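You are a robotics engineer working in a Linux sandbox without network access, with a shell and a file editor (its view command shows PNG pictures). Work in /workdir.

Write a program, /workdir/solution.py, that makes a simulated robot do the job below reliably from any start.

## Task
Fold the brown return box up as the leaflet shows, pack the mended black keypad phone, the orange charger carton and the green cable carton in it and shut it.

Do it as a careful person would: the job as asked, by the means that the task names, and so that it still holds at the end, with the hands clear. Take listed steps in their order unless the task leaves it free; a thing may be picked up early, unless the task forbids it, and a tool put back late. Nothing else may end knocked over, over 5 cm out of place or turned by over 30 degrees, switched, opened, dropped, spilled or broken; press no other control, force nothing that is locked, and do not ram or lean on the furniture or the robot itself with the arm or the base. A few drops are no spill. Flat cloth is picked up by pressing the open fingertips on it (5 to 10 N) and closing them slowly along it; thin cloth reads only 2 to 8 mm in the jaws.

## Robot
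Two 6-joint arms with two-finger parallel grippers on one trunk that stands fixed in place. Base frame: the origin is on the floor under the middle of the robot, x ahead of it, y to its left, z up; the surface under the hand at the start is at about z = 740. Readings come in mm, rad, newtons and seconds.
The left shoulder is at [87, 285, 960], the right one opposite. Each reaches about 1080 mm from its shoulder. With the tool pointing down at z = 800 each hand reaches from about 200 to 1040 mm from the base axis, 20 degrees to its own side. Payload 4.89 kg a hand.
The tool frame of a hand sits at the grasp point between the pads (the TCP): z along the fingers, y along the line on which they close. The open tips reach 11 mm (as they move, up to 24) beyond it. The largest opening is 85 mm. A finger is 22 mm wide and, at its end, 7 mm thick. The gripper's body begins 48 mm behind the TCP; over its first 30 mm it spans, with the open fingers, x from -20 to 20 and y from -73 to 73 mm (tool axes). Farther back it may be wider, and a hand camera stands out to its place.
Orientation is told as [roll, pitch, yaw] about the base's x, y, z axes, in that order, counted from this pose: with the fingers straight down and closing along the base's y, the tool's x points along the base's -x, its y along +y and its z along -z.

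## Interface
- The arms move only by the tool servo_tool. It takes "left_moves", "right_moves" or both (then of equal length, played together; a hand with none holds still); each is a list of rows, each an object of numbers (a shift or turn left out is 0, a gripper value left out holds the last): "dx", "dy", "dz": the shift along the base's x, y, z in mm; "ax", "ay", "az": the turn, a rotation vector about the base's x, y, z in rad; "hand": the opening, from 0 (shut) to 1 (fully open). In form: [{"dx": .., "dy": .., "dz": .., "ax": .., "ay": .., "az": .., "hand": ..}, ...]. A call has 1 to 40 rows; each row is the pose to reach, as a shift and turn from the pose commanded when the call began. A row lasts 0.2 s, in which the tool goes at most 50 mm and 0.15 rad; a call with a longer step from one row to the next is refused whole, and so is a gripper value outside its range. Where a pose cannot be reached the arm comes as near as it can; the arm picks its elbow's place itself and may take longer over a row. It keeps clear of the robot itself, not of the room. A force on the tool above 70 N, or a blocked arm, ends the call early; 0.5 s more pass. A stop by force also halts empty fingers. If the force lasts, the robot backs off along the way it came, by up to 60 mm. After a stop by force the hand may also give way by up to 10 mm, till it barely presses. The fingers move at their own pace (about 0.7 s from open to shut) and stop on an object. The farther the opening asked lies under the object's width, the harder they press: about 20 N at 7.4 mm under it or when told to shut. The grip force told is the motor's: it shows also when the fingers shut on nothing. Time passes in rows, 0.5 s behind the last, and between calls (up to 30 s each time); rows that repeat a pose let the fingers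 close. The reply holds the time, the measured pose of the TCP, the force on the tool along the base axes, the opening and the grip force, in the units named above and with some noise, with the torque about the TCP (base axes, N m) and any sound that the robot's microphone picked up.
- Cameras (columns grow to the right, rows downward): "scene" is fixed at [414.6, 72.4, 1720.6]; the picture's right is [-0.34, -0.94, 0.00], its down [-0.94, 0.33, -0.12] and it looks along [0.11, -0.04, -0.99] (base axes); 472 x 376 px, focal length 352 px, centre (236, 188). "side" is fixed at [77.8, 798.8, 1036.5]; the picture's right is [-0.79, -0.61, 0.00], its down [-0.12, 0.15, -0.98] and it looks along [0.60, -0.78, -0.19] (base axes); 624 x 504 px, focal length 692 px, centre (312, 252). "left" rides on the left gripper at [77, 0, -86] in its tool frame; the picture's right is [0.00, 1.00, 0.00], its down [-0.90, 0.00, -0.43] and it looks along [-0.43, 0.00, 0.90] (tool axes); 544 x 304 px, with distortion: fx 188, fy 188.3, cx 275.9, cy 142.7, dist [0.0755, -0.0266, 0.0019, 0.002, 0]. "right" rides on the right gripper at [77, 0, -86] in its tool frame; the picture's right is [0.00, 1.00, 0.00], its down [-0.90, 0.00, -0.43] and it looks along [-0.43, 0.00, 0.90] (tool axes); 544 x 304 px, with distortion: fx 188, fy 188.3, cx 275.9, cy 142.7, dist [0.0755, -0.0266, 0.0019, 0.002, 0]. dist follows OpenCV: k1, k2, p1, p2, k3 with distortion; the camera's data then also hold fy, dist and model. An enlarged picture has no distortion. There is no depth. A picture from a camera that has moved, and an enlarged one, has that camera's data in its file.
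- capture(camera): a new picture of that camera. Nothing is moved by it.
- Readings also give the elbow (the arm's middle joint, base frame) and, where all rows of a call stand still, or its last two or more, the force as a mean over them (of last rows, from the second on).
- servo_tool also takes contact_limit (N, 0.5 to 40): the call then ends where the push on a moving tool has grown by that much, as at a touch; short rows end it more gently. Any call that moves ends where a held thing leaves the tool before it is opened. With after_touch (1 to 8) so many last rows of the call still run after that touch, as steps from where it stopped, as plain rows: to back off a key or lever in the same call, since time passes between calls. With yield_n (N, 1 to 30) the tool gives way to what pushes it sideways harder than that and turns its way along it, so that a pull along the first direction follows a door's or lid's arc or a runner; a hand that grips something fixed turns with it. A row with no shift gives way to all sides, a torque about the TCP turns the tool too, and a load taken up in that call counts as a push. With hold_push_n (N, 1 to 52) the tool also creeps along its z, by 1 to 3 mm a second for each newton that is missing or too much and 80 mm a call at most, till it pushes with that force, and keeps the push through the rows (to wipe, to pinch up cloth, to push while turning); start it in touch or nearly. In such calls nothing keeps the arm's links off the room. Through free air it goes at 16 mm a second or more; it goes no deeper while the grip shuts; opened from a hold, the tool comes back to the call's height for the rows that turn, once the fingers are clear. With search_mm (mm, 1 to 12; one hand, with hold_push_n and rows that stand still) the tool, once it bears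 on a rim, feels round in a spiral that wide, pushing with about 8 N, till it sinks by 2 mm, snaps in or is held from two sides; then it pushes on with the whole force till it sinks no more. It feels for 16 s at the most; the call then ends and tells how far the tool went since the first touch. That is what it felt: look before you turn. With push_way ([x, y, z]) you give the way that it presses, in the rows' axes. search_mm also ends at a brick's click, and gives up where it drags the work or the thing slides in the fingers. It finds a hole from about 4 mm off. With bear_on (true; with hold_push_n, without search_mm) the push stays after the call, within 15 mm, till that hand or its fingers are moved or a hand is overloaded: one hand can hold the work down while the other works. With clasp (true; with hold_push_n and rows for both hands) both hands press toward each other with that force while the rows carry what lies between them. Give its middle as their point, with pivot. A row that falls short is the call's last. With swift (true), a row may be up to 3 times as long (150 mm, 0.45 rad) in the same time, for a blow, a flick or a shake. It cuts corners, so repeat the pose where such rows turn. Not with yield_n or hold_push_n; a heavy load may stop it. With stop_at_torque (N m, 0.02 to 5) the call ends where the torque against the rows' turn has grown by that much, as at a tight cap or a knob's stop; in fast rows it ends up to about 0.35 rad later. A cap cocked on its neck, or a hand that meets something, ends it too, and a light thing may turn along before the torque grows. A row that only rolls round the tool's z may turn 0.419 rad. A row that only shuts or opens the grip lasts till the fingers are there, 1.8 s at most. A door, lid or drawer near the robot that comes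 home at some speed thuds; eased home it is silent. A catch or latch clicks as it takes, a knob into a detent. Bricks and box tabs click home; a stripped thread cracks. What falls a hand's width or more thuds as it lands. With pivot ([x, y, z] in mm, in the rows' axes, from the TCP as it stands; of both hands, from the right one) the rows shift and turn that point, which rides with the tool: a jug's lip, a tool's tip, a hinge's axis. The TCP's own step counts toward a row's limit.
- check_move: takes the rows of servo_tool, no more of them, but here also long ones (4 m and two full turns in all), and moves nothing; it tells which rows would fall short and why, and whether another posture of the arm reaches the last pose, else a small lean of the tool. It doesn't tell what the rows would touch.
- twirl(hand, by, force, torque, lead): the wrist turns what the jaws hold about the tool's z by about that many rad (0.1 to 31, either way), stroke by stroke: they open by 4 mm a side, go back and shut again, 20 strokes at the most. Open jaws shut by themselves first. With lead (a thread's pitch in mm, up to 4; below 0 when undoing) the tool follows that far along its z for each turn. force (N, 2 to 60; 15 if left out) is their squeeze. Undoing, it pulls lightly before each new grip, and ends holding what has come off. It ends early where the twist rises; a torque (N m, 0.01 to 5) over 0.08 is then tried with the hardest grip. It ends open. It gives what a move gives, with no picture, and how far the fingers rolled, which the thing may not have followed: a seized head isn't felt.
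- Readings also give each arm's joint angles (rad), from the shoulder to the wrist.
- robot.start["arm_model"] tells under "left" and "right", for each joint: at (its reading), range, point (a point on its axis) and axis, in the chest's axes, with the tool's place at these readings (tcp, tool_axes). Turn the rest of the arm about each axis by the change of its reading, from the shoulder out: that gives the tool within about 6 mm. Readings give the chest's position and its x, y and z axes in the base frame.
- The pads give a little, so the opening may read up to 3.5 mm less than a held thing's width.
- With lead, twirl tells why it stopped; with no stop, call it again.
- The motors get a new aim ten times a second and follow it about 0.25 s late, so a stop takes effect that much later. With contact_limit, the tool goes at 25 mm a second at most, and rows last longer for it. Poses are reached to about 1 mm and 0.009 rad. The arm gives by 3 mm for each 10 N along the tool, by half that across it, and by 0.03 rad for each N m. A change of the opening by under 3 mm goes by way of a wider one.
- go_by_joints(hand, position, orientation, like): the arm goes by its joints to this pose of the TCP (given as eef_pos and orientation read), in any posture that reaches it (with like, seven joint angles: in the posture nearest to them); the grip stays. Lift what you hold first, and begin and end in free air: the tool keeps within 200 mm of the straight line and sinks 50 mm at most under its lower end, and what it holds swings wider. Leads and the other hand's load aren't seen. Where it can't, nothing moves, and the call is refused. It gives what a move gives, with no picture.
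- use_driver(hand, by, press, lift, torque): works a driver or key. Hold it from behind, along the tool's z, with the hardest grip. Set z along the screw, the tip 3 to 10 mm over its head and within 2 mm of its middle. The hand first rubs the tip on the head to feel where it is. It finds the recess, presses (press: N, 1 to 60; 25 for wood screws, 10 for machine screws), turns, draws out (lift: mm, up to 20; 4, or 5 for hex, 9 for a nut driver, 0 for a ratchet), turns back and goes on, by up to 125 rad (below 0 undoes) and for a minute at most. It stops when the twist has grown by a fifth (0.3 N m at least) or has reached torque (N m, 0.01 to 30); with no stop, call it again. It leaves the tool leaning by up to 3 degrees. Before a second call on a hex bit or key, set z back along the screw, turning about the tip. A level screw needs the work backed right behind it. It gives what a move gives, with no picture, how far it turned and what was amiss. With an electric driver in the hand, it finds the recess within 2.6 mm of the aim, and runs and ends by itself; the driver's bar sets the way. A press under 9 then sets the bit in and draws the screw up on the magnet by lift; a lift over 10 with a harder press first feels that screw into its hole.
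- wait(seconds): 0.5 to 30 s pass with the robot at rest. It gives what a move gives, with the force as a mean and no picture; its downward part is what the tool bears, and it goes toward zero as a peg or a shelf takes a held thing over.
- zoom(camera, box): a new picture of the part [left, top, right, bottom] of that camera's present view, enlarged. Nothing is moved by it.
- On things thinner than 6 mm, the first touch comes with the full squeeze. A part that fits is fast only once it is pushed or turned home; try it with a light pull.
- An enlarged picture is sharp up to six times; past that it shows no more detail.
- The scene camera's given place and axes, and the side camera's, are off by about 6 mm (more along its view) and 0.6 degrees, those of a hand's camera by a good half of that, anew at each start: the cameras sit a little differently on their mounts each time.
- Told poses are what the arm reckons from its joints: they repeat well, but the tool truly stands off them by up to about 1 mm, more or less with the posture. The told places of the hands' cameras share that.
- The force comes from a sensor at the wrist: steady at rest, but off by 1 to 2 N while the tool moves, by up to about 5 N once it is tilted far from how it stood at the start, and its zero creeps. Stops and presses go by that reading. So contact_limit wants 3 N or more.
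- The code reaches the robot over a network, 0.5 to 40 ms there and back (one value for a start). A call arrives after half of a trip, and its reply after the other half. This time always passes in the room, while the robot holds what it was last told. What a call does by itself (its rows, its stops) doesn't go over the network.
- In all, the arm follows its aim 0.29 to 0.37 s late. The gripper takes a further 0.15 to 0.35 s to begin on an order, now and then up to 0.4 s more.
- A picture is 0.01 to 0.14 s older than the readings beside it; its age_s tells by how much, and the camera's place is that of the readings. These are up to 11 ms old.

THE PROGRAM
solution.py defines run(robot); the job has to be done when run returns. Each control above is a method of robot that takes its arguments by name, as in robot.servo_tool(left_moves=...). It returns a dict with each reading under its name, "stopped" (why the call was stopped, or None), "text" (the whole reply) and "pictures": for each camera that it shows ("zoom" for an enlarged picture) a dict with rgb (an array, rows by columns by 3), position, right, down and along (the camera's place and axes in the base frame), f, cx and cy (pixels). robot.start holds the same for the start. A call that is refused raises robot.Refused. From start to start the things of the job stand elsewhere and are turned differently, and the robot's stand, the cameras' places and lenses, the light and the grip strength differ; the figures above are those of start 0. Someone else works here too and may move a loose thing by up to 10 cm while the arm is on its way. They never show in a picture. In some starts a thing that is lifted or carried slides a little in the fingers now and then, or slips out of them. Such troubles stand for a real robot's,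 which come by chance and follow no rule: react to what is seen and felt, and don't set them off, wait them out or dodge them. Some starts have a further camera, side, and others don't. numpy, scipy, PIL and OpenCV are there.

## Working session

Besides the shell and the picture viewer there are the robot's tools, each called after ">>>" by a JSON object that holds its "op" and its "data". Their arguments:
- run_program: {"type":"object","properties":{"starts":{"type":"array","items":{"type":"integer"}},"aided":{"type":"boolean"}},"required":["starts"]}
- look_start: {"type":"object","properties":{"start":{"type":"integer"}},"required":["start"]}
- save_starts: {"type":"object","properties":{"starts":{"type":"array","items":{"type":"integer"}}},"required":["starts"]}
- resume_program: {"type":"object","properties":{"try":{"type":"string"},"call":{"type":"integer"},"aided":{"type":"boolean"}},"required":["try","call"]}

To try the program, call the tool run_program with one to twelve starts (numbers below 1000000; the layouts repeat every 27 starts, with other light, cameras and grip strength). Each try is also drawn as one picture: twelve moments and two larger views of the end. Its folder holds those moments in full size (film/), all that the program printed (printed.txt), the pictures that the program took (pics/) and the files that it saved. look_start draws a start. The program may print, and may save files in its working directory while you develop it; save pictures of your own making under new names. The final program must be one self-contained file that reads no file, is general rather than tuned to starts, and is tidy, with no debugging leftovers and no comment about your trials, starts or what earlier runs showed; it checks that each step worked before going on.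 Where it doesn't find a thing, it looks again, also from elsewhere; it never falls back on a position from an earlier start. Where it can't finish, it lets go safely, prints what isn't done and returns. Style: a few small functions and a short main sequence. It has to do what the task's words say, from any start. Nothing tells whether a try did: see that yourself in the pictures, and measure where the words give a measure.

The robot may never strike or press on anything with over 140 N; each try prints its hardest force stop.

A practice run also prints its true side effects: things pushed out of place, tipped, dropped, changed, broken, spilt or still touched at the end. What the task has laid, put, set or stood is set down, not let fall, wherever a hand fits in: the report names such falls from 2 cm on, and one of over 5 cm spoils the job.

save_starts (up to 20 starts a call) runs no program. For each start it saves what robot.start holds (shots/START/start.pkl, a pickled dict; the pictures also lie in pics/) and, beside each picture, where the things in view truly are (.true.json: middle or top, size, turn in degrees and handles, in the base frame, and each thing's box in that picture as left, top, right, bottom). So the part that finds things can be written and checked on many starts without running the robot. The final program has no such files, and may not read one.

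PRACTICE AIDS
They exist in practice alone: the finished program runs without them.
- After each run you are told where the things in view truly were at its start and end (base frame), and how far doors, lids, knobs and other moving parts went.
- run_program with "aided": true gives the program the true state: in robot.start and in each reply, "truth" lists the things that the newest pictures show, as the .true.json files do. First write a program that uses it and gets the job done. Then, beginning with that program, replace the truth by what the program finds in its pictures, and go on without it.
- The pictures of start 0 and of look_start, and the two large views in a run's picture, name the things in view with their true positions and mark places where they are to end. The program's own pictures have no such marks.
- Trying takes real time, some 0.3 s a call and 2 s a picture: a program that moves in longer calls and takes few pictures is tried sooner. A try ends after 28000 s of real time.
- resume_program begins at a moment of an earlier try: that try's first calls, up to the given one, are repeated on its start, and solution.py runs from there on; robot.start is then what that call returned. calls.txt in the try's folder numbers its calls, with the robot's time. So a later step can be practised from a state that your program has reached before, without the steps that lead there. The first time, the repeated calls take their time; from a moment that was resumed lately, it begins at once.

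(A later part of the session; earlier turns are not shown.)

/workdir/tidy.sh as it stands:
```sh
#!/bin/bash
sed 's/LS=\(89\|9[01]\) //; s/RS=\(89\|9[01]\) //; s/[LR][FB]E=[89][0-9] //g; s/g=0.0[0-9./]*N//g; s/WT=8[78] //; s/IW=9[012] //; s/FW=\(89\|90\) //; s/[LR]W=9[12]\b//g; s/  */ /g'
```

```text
truly, at the start (base frame, mm): brown return box middle [458.0, 144.0, 741.0], turned -103.0 degrees; mended black keypad phone middle [446.0, -122.0, 748.0], turned -130.0 degrees; brown return box inside top [460.0, 143.0, 743.0], turned -103.0 degrees; orange charger carton middle [613.0, -99.0, 752.0], turned -77.0 degrees; green cable carton middle [746.0, -61.0, 749.0], turned -76.0 degrees; brown return box left lid wing middle [646.0, 214.0, 741.0], turned to 0.0 degrees (shut 90.0, open 0.0); green bench cloth middle [674.0, -376.0, 765.0], its own corners [[594.0, -361.0, 755.0], [591.0, -436.0, 745.0], [638.0, -419.0, 767.0], [699.0, -266.0, 741.0]], 22% lying open; brown return box left back ear middle [567.0, 242.0, 741.0], turned to 0.0 degrees (shut 90.0, open 0.0); brown return box right lid wing middle [599.0, 1.0, 741.0], turned to 0.0 degrees (shut 90.0, open 0.0); brown return box left side middle [484.0, 261.0, 741.0], turned to 0.0 degrees (shut 90.0, open 0.0); yellow polishing cloth middle [453.0, -372.0, 760.0], its own corners [[527.0, -321.0, 741.0], [510.0, -414.0, 743.0], [388.0, -448.0, 741.0], [474.0, -309.0, 750.0]], 24% lying open; brown return box right back ear middle [515.0, 8.0, 741.0], turned to 0.0 degrees (shut 90.0, open 0.0); brown return box lid middle [620.0, 108.0, 741.0], turned to -0.0 degrees (shut 90.0, open 0.0); brown return box lid flap middle [693.0, 91.0, 741.0], turned to 0.0 degrees (shut 90.0, open 0.0); brown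 return box back wall middle [542.0, 125.0, 741.0], turned to -0.0 degrees (shut 90.0, open 0.0); brown return box right side middle [432.0, 26.0, 741.0], turned to 0.0 degrees (shut 90.0, open 0.0)
truly, at the end (base frame, mm): brown return box middle [458.0, 184.0, 741.0], turned -87.0 degrees; mended black keypad phone middle [482.0, 214.0, 751.0], turned 2.0 degrees; brown return box inside top [460.0, 184.0, 743.0], turned -87.0 degrees; orange charger carton middle [463.0, 133.0, 755.0], turned -87.0 degrees; green cable carton middle [434.0, 208.0, 752.0], turned 2.0 degrees; brown return box left lid wing middle [458.0, 276.0, 772.0], turned to 91.8 degrees (shut 90.0, open 0.0); brown return box right lid wing middle [467.0, 93.0, 772.0], turned to 91.5 degrees (shut 90.0, open 0.0); brown return box left side middle [454.0, 280.0, 765.0], turned to 90.3 degrees (shut 90.0, open 0.0); brown return box right side middle [462.0, 88.0, 765.0], turned to 90.0 degrees (shut 90.0, open 0.0); brown return box lid middle [465.0, 184.0, 789.0], turned to 92.4 degrees (shut 90.0, open 0.0); brown return box left back ear middle [513.0, 257.0, 765.0], turned to 89.4 degrees (shut 90.0, open 0.0); brown return box right front ear middle [403.0, 114.0, 765.0], turned to 89.6 degrees (shut 90.0, open 0.0); brown return box left front ear middle [397.0, 249.0, 765.0], turned to 89.6 degrees (shut 90.0, open 0.0); brown return box right back ear middle [520.0, 117.0, 765.0], turned to 89.4 degrees (shut 90.0, open 0.0); brown return box wall top middle [400.0, 182.0, 789.0], turned to 87.3 degrees (shut 90.0, open 0.0); brown return box lid flap middle [408.0, 182.0, 770.0], turned to 87.1 degrees (shut 90.0, open 0.0)
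truly, parts that move: brown return box left lid wing turns from 90 (shut) to 0 (open) degrees: 0 at the start, 0 to 161.2 on the way, 91.8 at the end; brown return box left back ear turns from 90 (shut) to 0 (open) degrees: 0 at the start, -72.9 to 170.3 on the way, 89.4 at the end; brown return box right lid wing turns from 90 (shut) to 0 (open) degrees: 0 at the start, 0 to 161.3 on the way, 91.5 at the end; brown return box left side turns from 90 (shut) to 0 (open) degrees: 0 at the start, 0 to 159.1 on the way, 90.3 at the end; brown return box right back ear turns from 90 (shut) to 0 (open) degrees: 0 at the start, -71.3 to 172 on the way, 89.4 at the end; brown return box lid turns from 90 (shut) to 0 (open) degrees: -0 at the start, -0.2 to 92.4 on the way, 92.4 at the end; brown return box lid flap turns from 90 (shut) to 0 (open) degrees: 0 at the start, 0 to 117.6 on the way, 87.1 at the end; brown return box back wall turns from 90 (shut) to 0 (open) degrees: -0 at the start, -0.1 to 90.5 on the way, 87.3 at the end

start 5: the program ran to its end; ended at 467 s after 285 calls; force stops 0; side effects: none; picture: runs/055_start5/film.png
truly, at the start (base frame, mm): brown return box middle [516.0, -41.0, 741.0], turned -54.0 degrees; mended black keypad phone middle [602.0, -281.0, 748.0], turned -2.0 degrees; brown return box inside top [517.0, -40.0, 743.0], turned -54.0 degrees; orange charger carton middle [810.0, -205.0, 752.0], turned 153.0 degrees; green cable carton middle [723.0, -203.0, 749.0], turned 161.0 degrees; brown return box lid middle [650.0, 56.0, 741.0], turned to -0.0 degrees (shut 90.0, open 0.0); brown return box back wall middle [585.0, 9.0, 741.0], turned to -0.0 degrees (shut 90.0, open 0.0); brown return box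 lid flap middle [711.0, 101.0, 741.0], turned to 0.0 degrees (shut 90.0, open 0.0); brown return box left lid wing middle [587.0, 146.0, 741.0], turned to 0.0 degrees (shut 90.0, open 0.0); brown return box right lid wing middle [716.0, -31.0, 741.0], turned to 0.0 degrees (shut 90.0, open 0.0); brown return box left back ear middle [514.0, 106.0, 741.0], turned to 0.0 degrees (shut 90.0, open 0.0); brown return box right back ear middle [655.0, -88.0, 741.0], turned to 0.0 degrees (shut 90.0, open 0.0); yellow polishing cloth middle [503.0, -472.0, 760.0], its own corners [[578.0, -421.0, 741.0], [560.0, -513.0, 743.0], [438.0, -547.0, 741.0], [525.0, -409.0, 750.0]], 24% lying open; green bench cloth middle [724.0, -476.0, 765.0], its own corners [[644.0, -461.0, 755.0], [642.0, -536.0, 745.0], [688.0, -518.0, 767.0], [749.0, -366.0, 741.0]], 22% lying open; brown return box left side middle [445.0, 56.0, 741.0], turned to 0.0 degrees (shut 90.0, open 0.0); brown return box right side middle [587.0, -138.0, 741.0], turned to 0.0 degrees (shut 90.0, open 0.0)
truly, at the end (base frame, mm): brown return box middle [507.0, 82.0, 741.0], turned -88.0 degrees; mended black keypad phone middle [532.0, 115.0, 751.0], turned 2.0 degrees; brown return box inside top [509.0, 82.0, 743.0], turned -88.0 degrees; orange charger carton middle [511.0, 30.0, 755.0], turned 92.0 degrees; green cable carton middle [483.0, 106.0, 752.0], turned -178.0 degrees; brown return box right lid wing middle [515.0, -9.0, 772.0], turned to 91.5 degrees (shut 90.0, open 0.0); brown return box left lid wing middle [508.0, 174.0, 772.0], turned to 91.1 degrees (shut 90.0, open 0.0); brown return box right side middle [511.0, -14.0, 765.0], turned to 90.4 degrees (shut 90.0, open 0.0); brown return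 box left side middle [504.0, 178.0, 765.0], turned to 90.4 degrees (shut 90.0, open 0.0); brown return box lid middle [515.0, 82.0, 789.0], turned to 92.3 degrees (shut 90.0, open 0.0); brown return box left back ear middle [563.0, 154.0, 765.0], turned to 89.4 degrees (shut 90.0, open 0.0); brown return box right front ear middle [452.0, 13.0, 765.0], turned to 89.6 degrees (shut 90.0, open 0.0); brown return box right back ear middle [568.0, 14.0, 765.0], turned to 89.4 degrees (shut 90.0, open 0.0); brown return box left front ear middle [447.0, 147.0, 765.0], turned to 89.6 degrees (shut 90.0, open 0.0); brown return box wall top middle [449.0, 80.0, 789.0], turned to 86.8 degrees (shut 90.0, open 0.0); brown return box lid flap middle [457.0, 80.0, 770.0], turned to 87.2 degrees (shut 90.0, open 0.0)
truly, parts that move: brown return box lid turns from 90 (shut) to 0 (open) degrees: -0 at the start, -0.2 to 92.3 on the way, 92.3 at the end; brown return box back wall turns from 90 (shut) to 0 (open) degrees: -0 at the start, -0.1 to 90.5 on the way, 87.3 at the end; brown return box lid flap turns from 90 (shut) to 0 (open) degrees: 0 at the start, 0 to 120.3 on the way, 87.2 at the end; brown return box left lid wing turns from 90 (shut) to 0 (open) degrees: 0 at the start, 0 to 160.2 on the way, 91.1 at the end; brown return box right lid wing turns from 90 (shut) to 0 (open) degrees: 0 at the start, 0 to 161.2 on the way, 91.5 at the end; brown return box left back ear turns from 90 (shut) to 0 (open) degrees: 0 at the start, -73 to 170.9 on the way, 89.4 at the end; brown return box right back ear turns from 90 (shut) to 0 (open) degrees: 0 at the start, -71.4 to 171.4 on the way, 89.4 at the end; brown return box left side turns from 90 (shut) to 0 (open) degrees: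 0 at the start, 0 to 159.2 on the way, 90.4 at the end

start 6: the program ran to its end; ended at 251 s after 161 calls; force stops 0; side effects: none; picture: runs/055_start6/film.png
truly, at the start (base frame, mm): brown return box middle [397.0, 142.0, 741.0], turned -82.0 degrees; mended black keypad phone middle [396.0, -107.0, 748.0], turned 57.0 degrees; brown return box inside top [399.0, 143.0, 743.0], turned -82.0 degrees; orange charger carton middle [502.0, -75.0, 752.0], turned 88.0 degrees; green cable carton middle [602.0, -83.0, 749.0], turned 54.0 degrees; brown return box left lid wing middle [547.0, 275.0, 741.0], turned to 0.0 degrees (shut 90.0, open 0.0); brown return box lid flap middle [635.0, 177.0, 741.0], turned to 0.0 degrees (shut 90.0, open 0.0); brown return box lid middle [561.0, 166.0, 741.0], turned to -0.0 degrees (shut 90.0, open 0.0); brown return box left back ear middle [463.0, 273.0, 741.0], turned to 0.0 degrees (shut 90.0, open 0.0); brown return box back wall middle [481.0, 155.0, 741.0], turned to -0.0 degrees (shut 90.0, open 0.0); brown return box right back ear middle [498.0, 36.0, 741.0], turned to 0.0 degrees (shut 90.0, open 0.0); brown return box left side middle [380.0, 261.0, 741.0], turned to 0.0 degrees (shut 90.0, open 0.0); green bench cloth middle [624.0, -376.0, 765.0], its own corners [[544.0, -361.0, 755.0], [541.0, -436.0, 745.0], [588.0, -419.0, 767.0], [649.0, -266.0, 741.0]], 22% lying open; brown return box right lid wing middle [579.0, 59.0, 741.0], turned to 0.0 degrees (shut 90.0, open 0.0); brown return box right side middle [414.0, 23.0, 741.0], turned to 0.0 degrees (shut 90.0, open 0.0); yellow polishing cloth middle [403.0, -372.0, 760.0], its own corners [[477.0, -321.0, 741.0], [460.0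, -414.0, 743.0], [338.0, -448.0, 741.0], [424.0, -309.0, 750.0]], 24% lying open
truly, at the end (base frame, mm): brown return box middle [480.0, 182.0, 741.0], turned -94.0 degrees; mended black keypad phone middle [396.0, -107.0, 748.0], turned 57.0 degrees; brown return box inside top [482.0, 181.0, 743.0], turned -94.0 degrees; orange charger carton middle [502.0, -75.0, 752.0], turned 88.0 degrees; green cable carton middle [602.0, -83.0, 749.0], turned 54.0 degrees; brown return box right side middle [473.0, 85.0, 765.0], turned to 90.3 degrees (shut 90.0, open 0.0); brown return box left side middle [487.0, 278.0, 765.0], turned to 90.4 degrees (shut 90.0, open 0.0); brown return box right back ear middle [534.0, 107.0, 765.0], turned to 86.7 degrees (shut 90.0, open 0.0); brown return box left front ear middle [426.0, 253.0, 765.0], turned to 87.6 degrees (shut 90.0, open 0.0); brown return box right front ear middle [416.0, 119.0, 765.0], turned to 87.5 degrees (shut 90.0, open 0.0); brown return box left back ear middle [546.0, 247.0, 765.0], turned to 85.3 degrees (shut 90.0, open 0.0); brown return box inner wall middle [414.0, 187.0, 790.0], turned to 64.4 degrees (shut 90.0, open 0.0); brown return box wall top middle [390.0, 188.0, 782.0], turned to 52.4 degrees (shut 90.0, open 0.0); brown return box front wall middle [404.0, 187.0, 760.0], turned to 51.4 degrees (shut 90.0, open 0.0); brown return box back wall middle [565.0, 175.0, 742.0], turned to 0.0 degrees (shut 90.0, open 0.0); brown return box right lid wing middle [639.0, 60.0, 742.0], turned to 0.0 degrees (shut 90.0, open 0.0)
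truly, parts that move: brown return box left lid wing turns from 90 (shut) to 0 (open) degrees: 0 at the start, 0 to 0 on the way, 0 at the end; brown return box lid flap turns from 90 (shut) to 0 (open) degrees: 0 at the start, 0 to 0 on the way, 0 at the end; brown return box lid turns from 90 (shut) to 0 (open) degrees: -0 at the start, -0.1 to 0.3 on the way, -0.1 at the end; brown return box left back ear turns from 90 (shut) to 0 (open) degrees: 0 at the start, -74.1 to 169.1 on the way, 85.3 at the end; brown return box back wall turns from 90 (shut) to 0 (open) degrees: -0 at the start, -0 to 0.2 on the way, 0 at the end; brown return box right back ear turns from 90 (shut) to 0 (open) degrees: 0 at the start, -71.7 to 171.6 on the way, 86.7 at the end; brown return box left side turns from 90 (shut) to 0 (open) degrees: 0 at the start, 0 to 159.5 on the way, 90.4 at the end; brown return box right lid wing turns from 90 (shut) to 0 (open) degrees: 0 at the start, 0 to 0 on the way, 0 at the end

start 7: the program ran to its end; ended at 496 s after 309 calls; force stops 0; side effects: none; picture: runs/055_start7/film.png
truly, at the start (base frame, mm): brown return box middle [443.0, 105.0, 741.0], turned -109.0 degrees; mended black keypad phone middle [348.0, -105.0, 748.0], turned 27.0 degrees; brown return box inside top [444.0, 105.0, 743.0], turned -109.0 degrees; orange charger carton middle [657.0, -86.0, 752.0], turned -57.0 degrees; green cable carton middle [457.0, -130.0, 749.0], turned 24.0 degrees; brown return box left lid wing middle [637.0, 153.0, 741.0], turned to 0.0 degrees (shut 90.0, open 0.0); box folding leaflet middle [825.0, 50.0, 873.0], turned -88.0 degrees; brown return box left back ear middle [562.0, 191.0, 741.0],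 turned to 0.0 degrees (shut 90.0, open 0.0); green bench cloth middle [574.0, -376.0, 765.0], its own corners [[494.0, -361.0, 755.0], [491.0, -436.0, 745.0], [538.0, -419.0, 767.0], [599.0, -266.0, 741.0]], 22% lying open; brown return box lid middle [599.0, 51.0, 741.0], turned to -0.0 degrees (shut 90.0, open 0.0); brown return box left side middle [482.0, 219.0, 741.0], turned to 0.0 degrees (shut 90.0, open 0.0); brown return box lid flap middle [670.0, 26.0, 741.0], turned to 0.0 degrees (shut 90.0, open 0.0); brown return box back wall middle [523.0, 77.0, 741.0], turned to -0.0 degrees (shut 90.0, open 0.0); brown return box right lid wing middle [565.0, -53.0, 741.0], turned to 0.0 degrees (shut 90.0, open 0.0); yellow polishing cloth middle [353.0, -372.0, 760.0], its own corners [[427.0, -321.0, 741.0], [410.0, -414.0, 743.0], [288.0, -448.0, 741.0], [374.0, -309.0, 750.0]], 24% lying open; brown return box right back ear middle [483.0, -36.0, 741.0], turned to 0.0 degrees (shut 90.0, open 0.0)
truly, at the end (base frame, mm): brown return box middle [410.0, 184.0, 741.0], turned -87.0 degrees; mended black keypad phone middle [434.0, 217.0, 751.0], turned -177.0 degrees; brown return box inside top [412.0, 184.0, 743.0], turned -87.0 degrees; orange charger carton middle [415.0, 134.0, 755.0], turned -87.0 degrees; green cable carton middle [386.0, 208.0, 752.0], turned 3.0 degrees; brown return box left lid wing middle [409.0, 276.0, 771.0], turned to 91.6 degrees (shut 90.0, open 0.0); brown return box right lid wing middle [419.0, 93.0, 771.0], turned to 90.8 degrees (shut 90.0, open 0.0); brown return box left side middle [405.0, 281.0, 765.0], turned to 90.2 degrees (shut 90.0, open 0.0); brown return box right side middle [415.0, 88.0, 765.0], turned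 to 90.1 degrees (shut 90.0, open 0.0); brown return box lid middle [417.0, 185.0, 788.0], turned to 92.8 degrees (shut 90.0, open 0.0); brown return box left back ear middle [464.0, 257.0, 765.0], turned to 89.4 degrees (shut 90.0, open 0.0); brown return box right front ear middle [355.0, 114.0, 765.0], turned to 89.6 degrees (shut 90.0, open 0.0); brown return box left front ear middle [348.0, 248.0, 765.0], turned to 89.6 degrees (shut 90.0, open 0.0); brown return box right back ear middle [472.0, 118.0, 765.0], turned to 89.4 degrees (shut 90.0, open 0.0); brown return box wall top middle [351.0, 181.0, 789.0], turned to 86.9 degrees (shut 90.0, open 0.0); brown return box lid flap middle [360.0, 182.0, 769.0], turned to 86.8 degrees (shut 90.0, open 0.0)
truly, parts that move: brown return box left lid wing turns from 90 (shut) to 0 (open) degrees: 0 at the start, 0 to 161.4 on the way, 91.6 at the end; brown return box left back ear turns from 90 (shut) to 0 (open) degrees: 0 at the start, -73.9 to 170.8 on the way, 89.4 at the end; brown return box lid turns from 90 (shut) to 0 (open) degrees: -0 at the start, -0.5 to 92.8 on the way, 92.8 at the end; brown return box left side turns from 90 (shut) to 0 (open) degrees: 0 at the start, -0.2 to 159.4 on the way, 90.2 at the end; brown return box lid flap turns from 90 (shut) to 0 (open) degrees: 0 at the start, 0 to 117.6 on the way, 86.8 at the end; brown return box back wall turns from 90 (shut) to 0 (open) degrees: -0 at the start, -0.1 to 90.5 on the way, 87.3 at the end; brown return box right lid wing turns from 90 (shut) to 0 (open) degrees: 0 at the start, 0 to 159.9 on the way, 90.8 at the end; brown return box right back ear turns from 90 (shut) to 0 (open) degrees: 0 at the start, -72.1 to 172 on the way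, 89.4 at the end

start 11: the program ran to its end; ended at 529 s after 321 calls; force stops 0; side effects: none; picture: runs/055_start11/film.png
truly, at the start (base frame, mm): brown return box middle [549.0, -36.0, 741.0], turned -113.0 degrees; mended black keypad phone middle [422.0, -226.0, 748.0], turned -98.0 degrees; brown return box inside top [550.0, -37.0, 743.0], turned -113.0 degrees; orange charger carton middle [609.0, -283.0, 752.0], turned 24.0 degrees; green cable carton middle [704.0, -288.0, 749.0], turned 130.0 degrees; yellow polishing cloth middle [453.0, -522.0, 760.0], its own corners [[528.0, -471.0, 741.0], [510.0, -563.0, 743.0], [388.0, -597.0, 741.0], [475.0, -459.0, 750.0]], 24% lying open; green bench cloth middle [674.0, -526.0, 765.0], its own corners [[594.0, -511.0, 755.0], [592.0, -586.0, 745.0], [638.0, -568.0, 767.0], [699.0, -416.0, 741.0]], 22% lying open; small white spray middle [618.0, -705.0, 798.0], turned -90.0 degrees; brown return box left side middle [595.0, 75.0, 741.0], turned to 0.0 degrees (shut 90.0, open 0.0); brown return box left front ear middle [515.0, 108.0, 741.0], turned to -0.0 degrees (shut 90.0, open 0.0); brown return box front wall middle [470.0, -3.0, 741.0], turned to -0.0 degrees (shut 90.0, open 0.0); brown return box left back ear middle [673.0, 42.0, 741.0], turned to 0.0 degrees (shut 90.0, open 0.0); brown return box wall top middle [445.0, 7.0, 741.0], turned to -0.0 degrees (shut 90.0, open 0.0); brown return box back wall middle [627.0, -69.0, 741.0], turned to -0.0 degrees (shut 90.0, open 0.0); brown return box inner wall middle [421.0, 18.0, 741.0], turned to -0.0 degrees (shut 90.0, open 0.0); purple wipes packet middle [513.0, -760.0, 776.0], turned -90.0 degrees
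truly, at the end (base frame, mm): brown return box middle [457.0, 34.0, 741.0], turned -88.0 degrees; mended black keypad phone middle [479.0, 67.0, 751.0], turned 1.0 degrees; brown return box inside top [458.0, 34.0, 743.0], turned -88.0 degrees; orange charger carton middle [460.0, -16.0, 755.0], turned 92.0 degrees; green cable carton middle [432.0, 58.0, 752.0], turned -178.0 degrees; brown return box left lid wing middle [458.0, 126.0, 772.0], turned to 91.1 degrees (shut 90.0, open 0.0); brown return box right lid wing middle [464.0, -57.0, 772.0], turned to 91.5 degrees (shut 90.0, open 0.0); brown return box left side middle [453.0, 131.0, 765.0], turned to 90.4 degrees (shut 90.0, open 0.0); brown return box right side middle [460.0, -62.0, 765.0], turned to 90.4 degrees (shut 90.0, open 0.0); brown return box lid middle [464.0, 35.0, 789.0], turned to 92.3 degrees (shut 90.0, open 0.0); brown return box left back ear middle [512.0, 106.0, 765.0], turned to 89.4 degrees (shut 90.0, open 0.0); brown return box right front ear middle [401.0, -35.0, 765.0], turned to 89.6 degrees (shut 90.0, open 0.0); brown return box right back ear middle [517.0, -33.0, 765.0], turned to 89.4 degrees (shut 90.0, open 0.0); brown return box left front ear middle [396.0, 99.0, 765.0], turned to 89.6 degrees (shut 90.0, open 0.0); brown return box wall top middle [398.0, 32.0, 789.0], turned to 81.3 degrees (shut 90.0, open 0.0); brown return box lid flap middle [406.0, 32.0, 770.0], turned to 87.2 degrees (shut 90.0, open 0.0)
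truly, parts that move: brown return box left side turns from 90 (shut) to 0 (open) degrees: 0 at the start, 0 to 158.9 on the way, 90.4 at the end; brown return box left front ear turns from 90 (shut) to 0 (open) degrees: -0 at the start, -72.1 to 162.7 on the way, 89.6 at the end; brown return box front wall turns from 90 (shut) to 0 (open) degrees: -0 at the start, -0 to 90.6 on the way, 89.4 at the end; brown return box left back ear turns from 90 (shut) to 0 (open) degrees: 0 at the start, -72.1 to 171.5 on the way, 89.4 at the end; brown return box wall top turns from 90 (shut) to 0 (open) degrees: -0 at the start, -0 to 98.5 on the way, 81.3 at the end; brown return box back wall turns from 90 (shut) to 0 (open) degrees: -0 at the start, -0.2 to 90.5 on the way, 87.3 at the end; brown return box inner wall turns from 90 (shut) to 0 (open) degrees: -0 at the start, -0 to 108.1 on the way, 97.7 at the end; brown return box right back ear turns from 90 (shut) to 0 (open) degrees: 0 at the start, -72.3 to 170.6 on the way, 89.4 at the end

start 12: the program ran to its end; ended at 544 s after 319 calls; force stops 0; side effects: none; picture: runs/055_start12/film.png
truly, at the start (base frame, mm): brown return box middle [502.0, -34.0, 741.0], turned 17.0 degrees; mended black keypad phone middle [696.0, -201.0, 748.0], turned 23.0 degrees; brown return box inside top [502.0, -32.0, 743.0], turned 17.0 degrees; orange charger carton middle [583.0, -275.0, 752.0], turned -32.0 degrees; green cable carton middle [754.0, -319.0, 749.0], turned 83.0 degrees; green bench cloth middle [674.0, -526.0, 765.0], its own corners [[594.0, -511.0, 755.0], [591.0, -586.0, 745.0], [638.0, -569.0, 767.0], [699.0, -416.0, 741.0]], 22% lying open; brown return box right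 back ear middle [593.0, 82.0, 741.0], turned to 0.0 degrees (shut 90.0, open 0.0); brown return box right lid wing middle [558.0, 159.0, 741.0], turned to 0.0 degrees (shut 90.0, open 0.0); brown return box back wall middle [478.0, 48.0, 741.0], turned to -0.0 degrees (shut 90.0, open 0.0); yellow polishing cloth middle [453.0, -522.0, 760.0], its own corners [[527.0, -471.0, 741.0], [510.0, -564.0, 743.0], [388.0, -598.0, 741.0], [474.0, -459.0, 750.0]], 24% lying open; brown return box lid middle [454.0, 124.0, 741.0], turned to 0.0 degrees (shut 90.0, open 0.0); brown return box right side middle [617.0, 1.0, 741.0], turned to 0.0 degrees (shut 90.0, open 0.0); brown return box lid flap middle [432.0, 197.0, 741.0], turned to 0.0 degrees (shut 90.0, open 0.0); small white spray middle [618.0, -705.0, 798.0], turned -90.0 degrees; brown return box left lid wing middle [349.0, 95.0, 741.0], turned to 0.0 degrees (shut 90.0, open 0.0); brown return box right front ear middle [643.0, -83.0, 741.0], turned to -0.0 degrees (shut 90.0, open 0.0)
truly, at the end (base frame, mm): brown return box middle [457.0, 30.0, 741.0], turned -88.0 degrees; mended black keypad phone middle [481.0, 60.0, 751.0], turned -178.0 degrees; brown return box inside top [458.0, 30.0, 743.0], turned -88.0 degrees; orange charger carton middle [460.0, -20.0, 755.0], turned -89.0 degrees; green cable carton middle [431.0, 54.0, 752.0], turned 2.0 degrees; brown return box left lid wing middle [457.0, 122.0, 771.0], turned to 90.9 degrees (shut 90.0, open 0.0); brown return box right lid wing middle [465.0, -62.0, 771.0], turned to 90.9 degrees (shut 90.0, open 0.0); brown return box left side middle [453.0, 126.0, 765.0], turned to 90.4 degrees (shut 90.0, open 0.0); brown return box right side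 middle [460.0, -66.0, 765.0], turned to 90.4 degrees (shut 90.0, open 0.0); brown return box lid middle [464.0, 30.0, 789.0], turned to 92.5 degrees (shut 90.0, open 0.0); brown return box left back ear middle [512.0, 102.0, 765.0], turned to 89.4 degrees (shut 90.0, open 0.0); brown return box right front ear middle [401.0, -39.0, 765.0], turned to 89.6 degrees (shut 90.0, open 0.0); brown return box right back ear middle [518.0, -37.0, 765.0], turned to 89.4 degrees (shut 90.0, open 0.0); brown return box left front ear middle [395.0, 95.0, 765.0], turned to 89.6 degrees (shut 90.0, open 0.0); brown return box wall top middle [398.0, 28.0, 789.0], turned to 87.4 degrees (shut 90.0, open 0.0); brown return box lid flap middle [406.0, 28.0, 770.0], turned to 87.0 degrees (shut 90.0, open 0.0)
truly, parts that move: brown return box right back ear turns from 90 (shut) to 0 (open) degrees: 0 at the start, -72.5 to 170.5 on the way, 89.4 at the end; brown return box right lid wing turns from 90 (shut) to 0 (open) degrees: 0 at the start, 0 to 159.8 on the way, 90.9 at the end; brown return box back wall turns from 90 (shut) to 0 (open) degrees: -0 at the start, -0.2 to 90.5 on the way, 87.3 at the end; brown return box lid turns from 90 (shut) to 0 (open) degrees: 0 at the start, -0.1 to 92.5 on the way, 92.5 at the end; brown return box right side turns from 90 (shut) to 0 (open) degrees: 0 at the start, -0.1 to 159 on the way, 90.4 at the end; brown return box lid flap turns from 90 (shut) to 0 (open) degrees: 0 at the start, 0 to 121.1 on the way, 87 at the end; brown return box left lid wing turns from 90 (shut) to 0 (open) degrees: 0 at the start, 0 to 159.9 on the way, 90.9 at the end; brown return box right front ear turns from 90 (shut) to 0 (open) degrees: -0 at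 the start, -72.6 to 163.9 on the way, 89.6 at the end

start 13: the program ran to its end; ended at 267 s after 169 calls; force stops 1, the hardest at 70 N; side effects: none; picture: runs/055_start13/film.png
truly, at the start (base frame, mm): brown return box middle [536.0, 65.0, 741.0], turned -98.0 degrees; mended black keypad phone middle [438.0, -165.0, 748.0], turned 154.0 degrees; brown return box inside top [537.0, 65.0, 743.0], turned -98.0 degrees; orange charger carton middle [664.0, -211.0, 752.0], turned -15.0 degrees; green cable carton middle [552.0, -153.0, 749.0], turned -157.0 degrees; green bench cloth middle [674.0, -476.0, 765.0], its own corners [[594.0, -461.0, 755.0], [592.0, -536.0, 745.0], [638.0, -518.0, 767.0], [699.0, -366.0, 741.0]], 22% lying open; brown return box left back ear middle [637.0, 172.0, 741.0], turned to 0.0 degrees (shut 90.0, open 0.0); brown return box left side middle [553.0, 184.0, 741.0], turned to 0.0 degrees (shut 90.0, open 0.0); brown return box back wall middle [620.0, 53.0, 741.0], turned to -0.0 degrees (shut 90.0, open 0.0); brown return box left lid wing middle [718.0, 149.0, 741.0], turned to 0.0 degrees (shut 90.0, open 0.0); brown return box lid middle [699.0, 42.0, 741.0], turned to -0.0 degrees (shut 90.0, open 0.0); brown return box left front ear middle [466.0, 197.0, 741.0], turned to -0.0 degrees (shut 90.0, open 0.0); brown return box front wall middle [451.0, 78.0, 741.0], turned to -0.0 degrees (shut 90.0, open 0.0); brown return box wall top middle [425.0, 82.0, 741.0], turned to -0.0 degrees (shut 90.0, open 0.0); brown return box lid flap middle [774.0, 31.0, 741.0], turned to 0.0 degrees (shut 90.0, open 0.0); brown return box right back ear middle [602.0, -65.0, 741.0], turned to 0.0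 degrees (shut 90.0, open 0.0)
truly, at the end (base frame, mm): brown return box middle [526.0, 85.0, 741.0], turned -94.0 degrees; mended black keypad phone middle [438.0, -165.0, 748.0], turned 154.0 degrees; brown return box inside top [528.0, 85.0, 743.0], turned -94.0 degrees; orange charger carton middle [664.0, -211.0, 752.0], turned -15.0 degrees; green cable carton middle [520.0, -227.0, 749.0], turned -135.0 degrees; brown return box left side middle [533.0, 181.0, 765.0], turned to 90.5 degrees (shut 90.0, open 0.0); brown return box right side middle [520.0, -11.0, 765.0], turned to 90.5 degrees (shut 90.0, open 0.0); brown return box left front ear middle [473.0, 156.0, 765.0], turned to 89.6 degrees (shut 90.0, open 0.0); brown return box right back ear middle [582.0, 12.0, 765.0], turned to 86.0 degrees (shut 90.0, open 0.0); brown return box right front ear middle [464.0, 22.0, 765.0], turned to 89.6 degrees (shut 90.0, open 0.0); brown return box wall top middle [468.0, 89.0, 789.0], turned to 79.5 degrees (shut 90.0, open 0.0); brown return box left back ear middle [591.0, 151.0, 765.0], turned to 86.0 degrees (shut 90.0, open 0.0); brown return box inner wall middle [472.0, 89.0, 767.0], turned to 99.5 degrees (shut 90.0, open 0.0); brown return box front wall middle [465.0, 89.0, 765.0], turned to 89.5 degrees (shut 90.0, open 0.0); brown return box back wall middle [612.0, 80.0, 742.0], turned to 0.1 degrees (shut 90.0, open 0.0); brown return box right lid wing middle [687.0, -35.0, 742.0], turned to 0.1 degrees (shut 90.0, open 0.0)
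truly, parts that move: brown return box left back ear turns from 90 (shut) to 0 (open) degrees: 0 at the start, -71.6 to 170.4 on the way, 86 at the end; brown return box left side turns from 90 (shut) to 0 (open) degrees: 0 at the start, 0 to 158.7 on the way, 90.5 at the end; brown return box back wall turns from 90 (shut) to 0 (open) degrees: -0 at the start, -0 to 0.2 on the way, 0.1 at the end; brown return box left lid wing turns from 90 (shut) to 0 (open) degrees: 0 at the start, 0 to 0 on the way, 0 at the end; brown return box lid turns from 90 (shut) to 0 (open) degrees: -0 at the start, -0.2 to 0.2 on the way, -0.1 at the end; brown return box left front ear turns from 90 (shut) to 0 (open) degrees: -0 at the start, -71.7 to 165 on the way, 89.6 at the end; brown return box front wall turns from 90 (shut) to 0 (open) degrees: -0 at the start, -0 to 90.6 on the way, 89.5 at the end; brown return box wall top turns from 90 (shut) to 0 (open) degrees: -0 at the start, -0 to 98.5 on the way, 79.5 at the end
```

```bash
cd /workdir; grep -h "trouble\|STOP\|not done" runs/055_*/log.txt | cut -c1-110 | sort | uniq -c; for s in 2 13; do echo "## $s"; sed -n '/== 4 /,/== 5/p' runs/055_start$s/log.txt | ./tidy.sh | sed 's/ l e=.*|/ |/; s/ r e=/ e=/; s/^#[0-9]* t[0-9]* //' | cut -c1-130 | head -32; done
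```

```text
      1    STOP stopped in row 1 (left hand): the force on the tool passed its limit at 70 N (the readings are from af
      1    STOP stopped in row 13 (right hand): the held thing left the tool; the commanded pose is now the measured o
      3 not done: I couldn't fold the front wall
      1 trouble: stopped in row 1 (left hand): the force on the tool passed its limit at 70 N (the readings are from a
      1 trouble: stopped in row 13 (right hand): the held thing left the tool; the commanded pose is now the measured 
      1 trouble: the charger carton wasn't gripped
      6 trouble: the flap's edge wasn't felt
      2 trouble: the tabs didn't click
## 2
== 4 fold the front wall call 117 t 189 real 338
hold: | [-1.2 -0.4] 0 0 RBE=85
edge low=-0.5 reach=-2.4 push=8.6: e=[-2.8 -0.4 0.4] F=[-9. -2. 3.7] | [-0.2 -0.4] 0 0 RBE=85
curled: e=[-2.3 -0. 0.5] F=[-6. 0.1 3.2] | [ 0.8 -0.4] 0 0 WT=44 IW=20
front up: e=[-0.7 0.4 2. ] F=[-1.3 -0.5 4.1] | [ 0.8 -0.4] 0 0 LS=86 RS=87 FW=91 WT=47 IW=16
front down: e=[0.6 0.9 3.1] F=[ 1.7 -0.4 5.5] | [ 0.8 -0.4] 0 0 FW=91 WT=98 IW=34
in -56: e=[5.8 0.7 2.2] F=[16.4 0.5 -0.1] | [-4.2 -0.4] -2 0 FW=88 WT=84 IW=80
in -60: e=[7. 1. 2.3] F=[20.5 2.2 -0.3] | [-4.2 -0.4] -2 0 WT=78 IW=91
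in -64: e=[7. 1.2 2.7] F=[20.5 3.1 0.1] | [-4.2 -0.4] -3 0 WT=71 IW=103
in -68: e=[8.7 1.2 2.4] F=[25.3 4.8 1.1] | [-4.2 -0.4] -3 0 WT=70 IW=108
in -72: e=[10.6 1.6 2.6] F=[30.2 4.7 0.8] | [-6.2 -0.4] -3 0 WT=70 IW=108
eased: e=[-1.3 0.1 0.1] F=[-0.1 -0.5 -0.1] | [-5.2 -0.4] -3 0 WT=70 IW=109
top: e=[ 0.1 0.2 12.6] F=[-6. -5.8 31.4] | [-4.2 -0.4] -3 0 WT=70 IW=108
trouble: the tabs didn't click
 fit 0.97 [436.9 86.8] -3.3 err [ 0.9 -0.1] -0.3 tilt 0 FW=90(90) IW=90(108) WT=90(70)
hold: | [-0.9 0.1] 0 0 WT=70 IW=108
edge low=-0.4 reach=-2.4 push=1.9: e=[-0.9 -0.2 0.4] F=[-2.2 -0.4 3.4] | [-0.9 0.1] 0 0 WT=70 IW=108
edge low=-0.4 reach=-4.1 push=0.7: e=[-1.1 0.4 0.5] F=[-1. -0.5 1.8] | [-0.9 0.1] 0 0 WT=70 IW=108
edge low=-0.4 reach=-6.2 push=1.4: e=[-1. 0.4 0.4] F=[-1.7 -0.5 2.4] | [-0.9 0.1] 0 0 WT=70 IW=108
edge low=-0.4 reach=-8.1 push=1.8: e=[-0.5 0.2 0.2] F=[-2.1 0.1 3. ] | [-0.9 0.1] 0 0 WT=70 IW=108
trouble: the flap's edge wasn't felt
 fit 0.97 [437.6 86.8] -3.3 err [ 1.6 -0.1] -0.3 tilt 0 FW=51(52) IW=60(64) WT=57(53)
hold: | [-1.6 0.1] 0 0 FW=52 WT=53 IW=64
edge low=-0.3 reach=-2.4 push=1.5: e=[-0.7 -0. 0.3] F=[-2. -0.9 2.2] | [-0.6 0.2] 0 0 FW=52 WT=53 IW=64
edge low=-0.3 reach=-4.2 push=-0.5: e=[-1. 0.5 0.3] F=[ 0.1 -0.2 -0.1] | [-0.6 0.2] 0 0 FW=52 WT=53 IW=64
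edge low=-0.3 reach=-6.8 push=1.0: e=[-1.1 0.4 0.1] F=[-1.4 -0.3 1.9] | [-0.6 0.2] 0 0 FW=52 WT=53 IW=64
edge low=-0.3 reach=-8.8 push=-0.0: e=[-0.5 -0. 0.4] F=[-0.4 -0.5 -0.3] | [-0.6 0.2] 0 0 FW=52 WT=53 IW=64
trouble: the flap's edge wasn't felt
 fit 0.97 [437.6 86.7] -3.3 err [ 0.6 -0.3] -0.3 tilt 0 FW=51(52) IW=60(64) WT=57(53)
not done: I couldn't fold the front wall
end: calls 172 t 276.0 real 488
## 13
== 4 fold the front wall call 117 t 188 real 320
hold: | [ 1. -0.7] 0 0 RBE=86
edge low=-0.2 reach=-2.4 push=4.5: e=[-1.5 -0.1 0.6] F=[-3.9 0.9 0.6] | [ 1. -0.7] 0 0 RBE=86
curled: e=[0.1 0. 0.3] F=[ 0. 0.2 -0.1] | [ 2. -0.7] 0 0 WT=14 IW=3
front up: e=[-0.5 0.4 2.4] F=[-0.5 1.8 5. ] | [ 3. -0.7] 0 0 LS=87 RS=87 FW=80 WT=60 IW=17
front down: e=[0.9 0.2 2.8] F=[1.1 1.7 6.4] | [ 3. -0.7] 0 0 FW=91 WT=98 IW=37
in -56: e=[7.9 0.4 2.2] F=[20.3 3.3 -0.4] | [-3. -0.6] -3 0 IW=74
in -60: e=[7.3 0.5 3.1] F=[19.8 3.7 1.9] | [-3. -0.6] -3 0 WT=77 IW=92
in -64: e=[7. 0.5 3.2] F=[18.9 3.6 2.1] | [-3. -0.6] -3 0 WT=70 IW=105
in -68: e=[9. 0.4 3.2] F=[25.3 7.7 1.2] | [-4. -0.6] -3 0 WT=70 IW=109
 STOP stopped in row 1 (left hand): the force on the tool passed its limit at 70 N (the readings are from after the stop); the com
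trouble: stopped in row 1 (left hand): the force on the tool passed its limit at 70 N (the readings are from after the stop); the 
 fit 0.98 [524.7 85.8] -3.8 err [-1.3 0.7] 0.2 tilt 0 FW=90(90) IW=90(101) WT=90(78)
hold: | [ 1.3 -0.7] -0 0 WT=78 IW=101
edge low=-0.3 reach=-2.4 push=2.1: e=[-0.5 -0.2 0.4] F=[-1.8 -0.1 2. ] | [ 1.3 -0.7] -0 0 WT=79 IW=100
edge low=-0.3 reach=-4.0 push=1.6: e=[-0.6 -0.1 0.4] F=[-1.2 0.5 1.8] | [ 1.3 -0.7] -0 0 WT=79 IW=100
edge low=-0.3 reach=-5.7 push=1.5: e=[0.1 0.1 0.5] F=[-1.1 -1. 2.2] | [ 1.3 -0.7] -0 0 WT=79 IW=100
edge low=-0.3 reach=-7.5 push=1.3: e=[-0.4 0.2 0.3] F=[-1. -0.1 2.1] | [ 1.3 -0.7] -0 0 WT=79 IW=100
trouble: the flap's edge wasn't felt
 fit 0.98 [525.1 85.7] -3.8 err [-1. 0.7] 0.2 tilt 0 FW=90(90) IW=90(100) WT=90(79)
hold: | [ 1. -0.7] -0 0 WT=79 IW=100
edge low=-0.3 reach=-2.4 push=0.4: e=[0.9 0. 0.4] F=[-0.3 0.8 0.2] | [ 1. -0.7] -0 0 WT=79 IW=100
edge low=-0.3 reach=-4.6 push=0.3: e=[0.9 0.1 1. ] F=[-0.1 0.7 0.2] | [ 1. -0.7] -0 0 WT=79 IW=100
edge low=-0.3 reach=-6.9 push=-0.9: e=[ 1. -0.3 0.6] F=[1. 1. 1.7] | [ 1. -0.7] -0 0 WT=80 IW=100
edge low=-0.3 reach=-9.6 push=2.1: e=[ 0.1 -0.2 0.3] F=[-1.9 0.2 2.5] | [ 1. -0.7] -0 0 WT=80 IW=100
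trouble: the flap's edge wasn't felt
 fit 0.98 [525.6 85.7] -3.8 err [-0.4 0.7] 0.2 tilt 0 FW=90(90) IW=90(100) WT=90(80)
not done: I couldn't fold the front wall
end: calls 169 t 266.7 real 452
```

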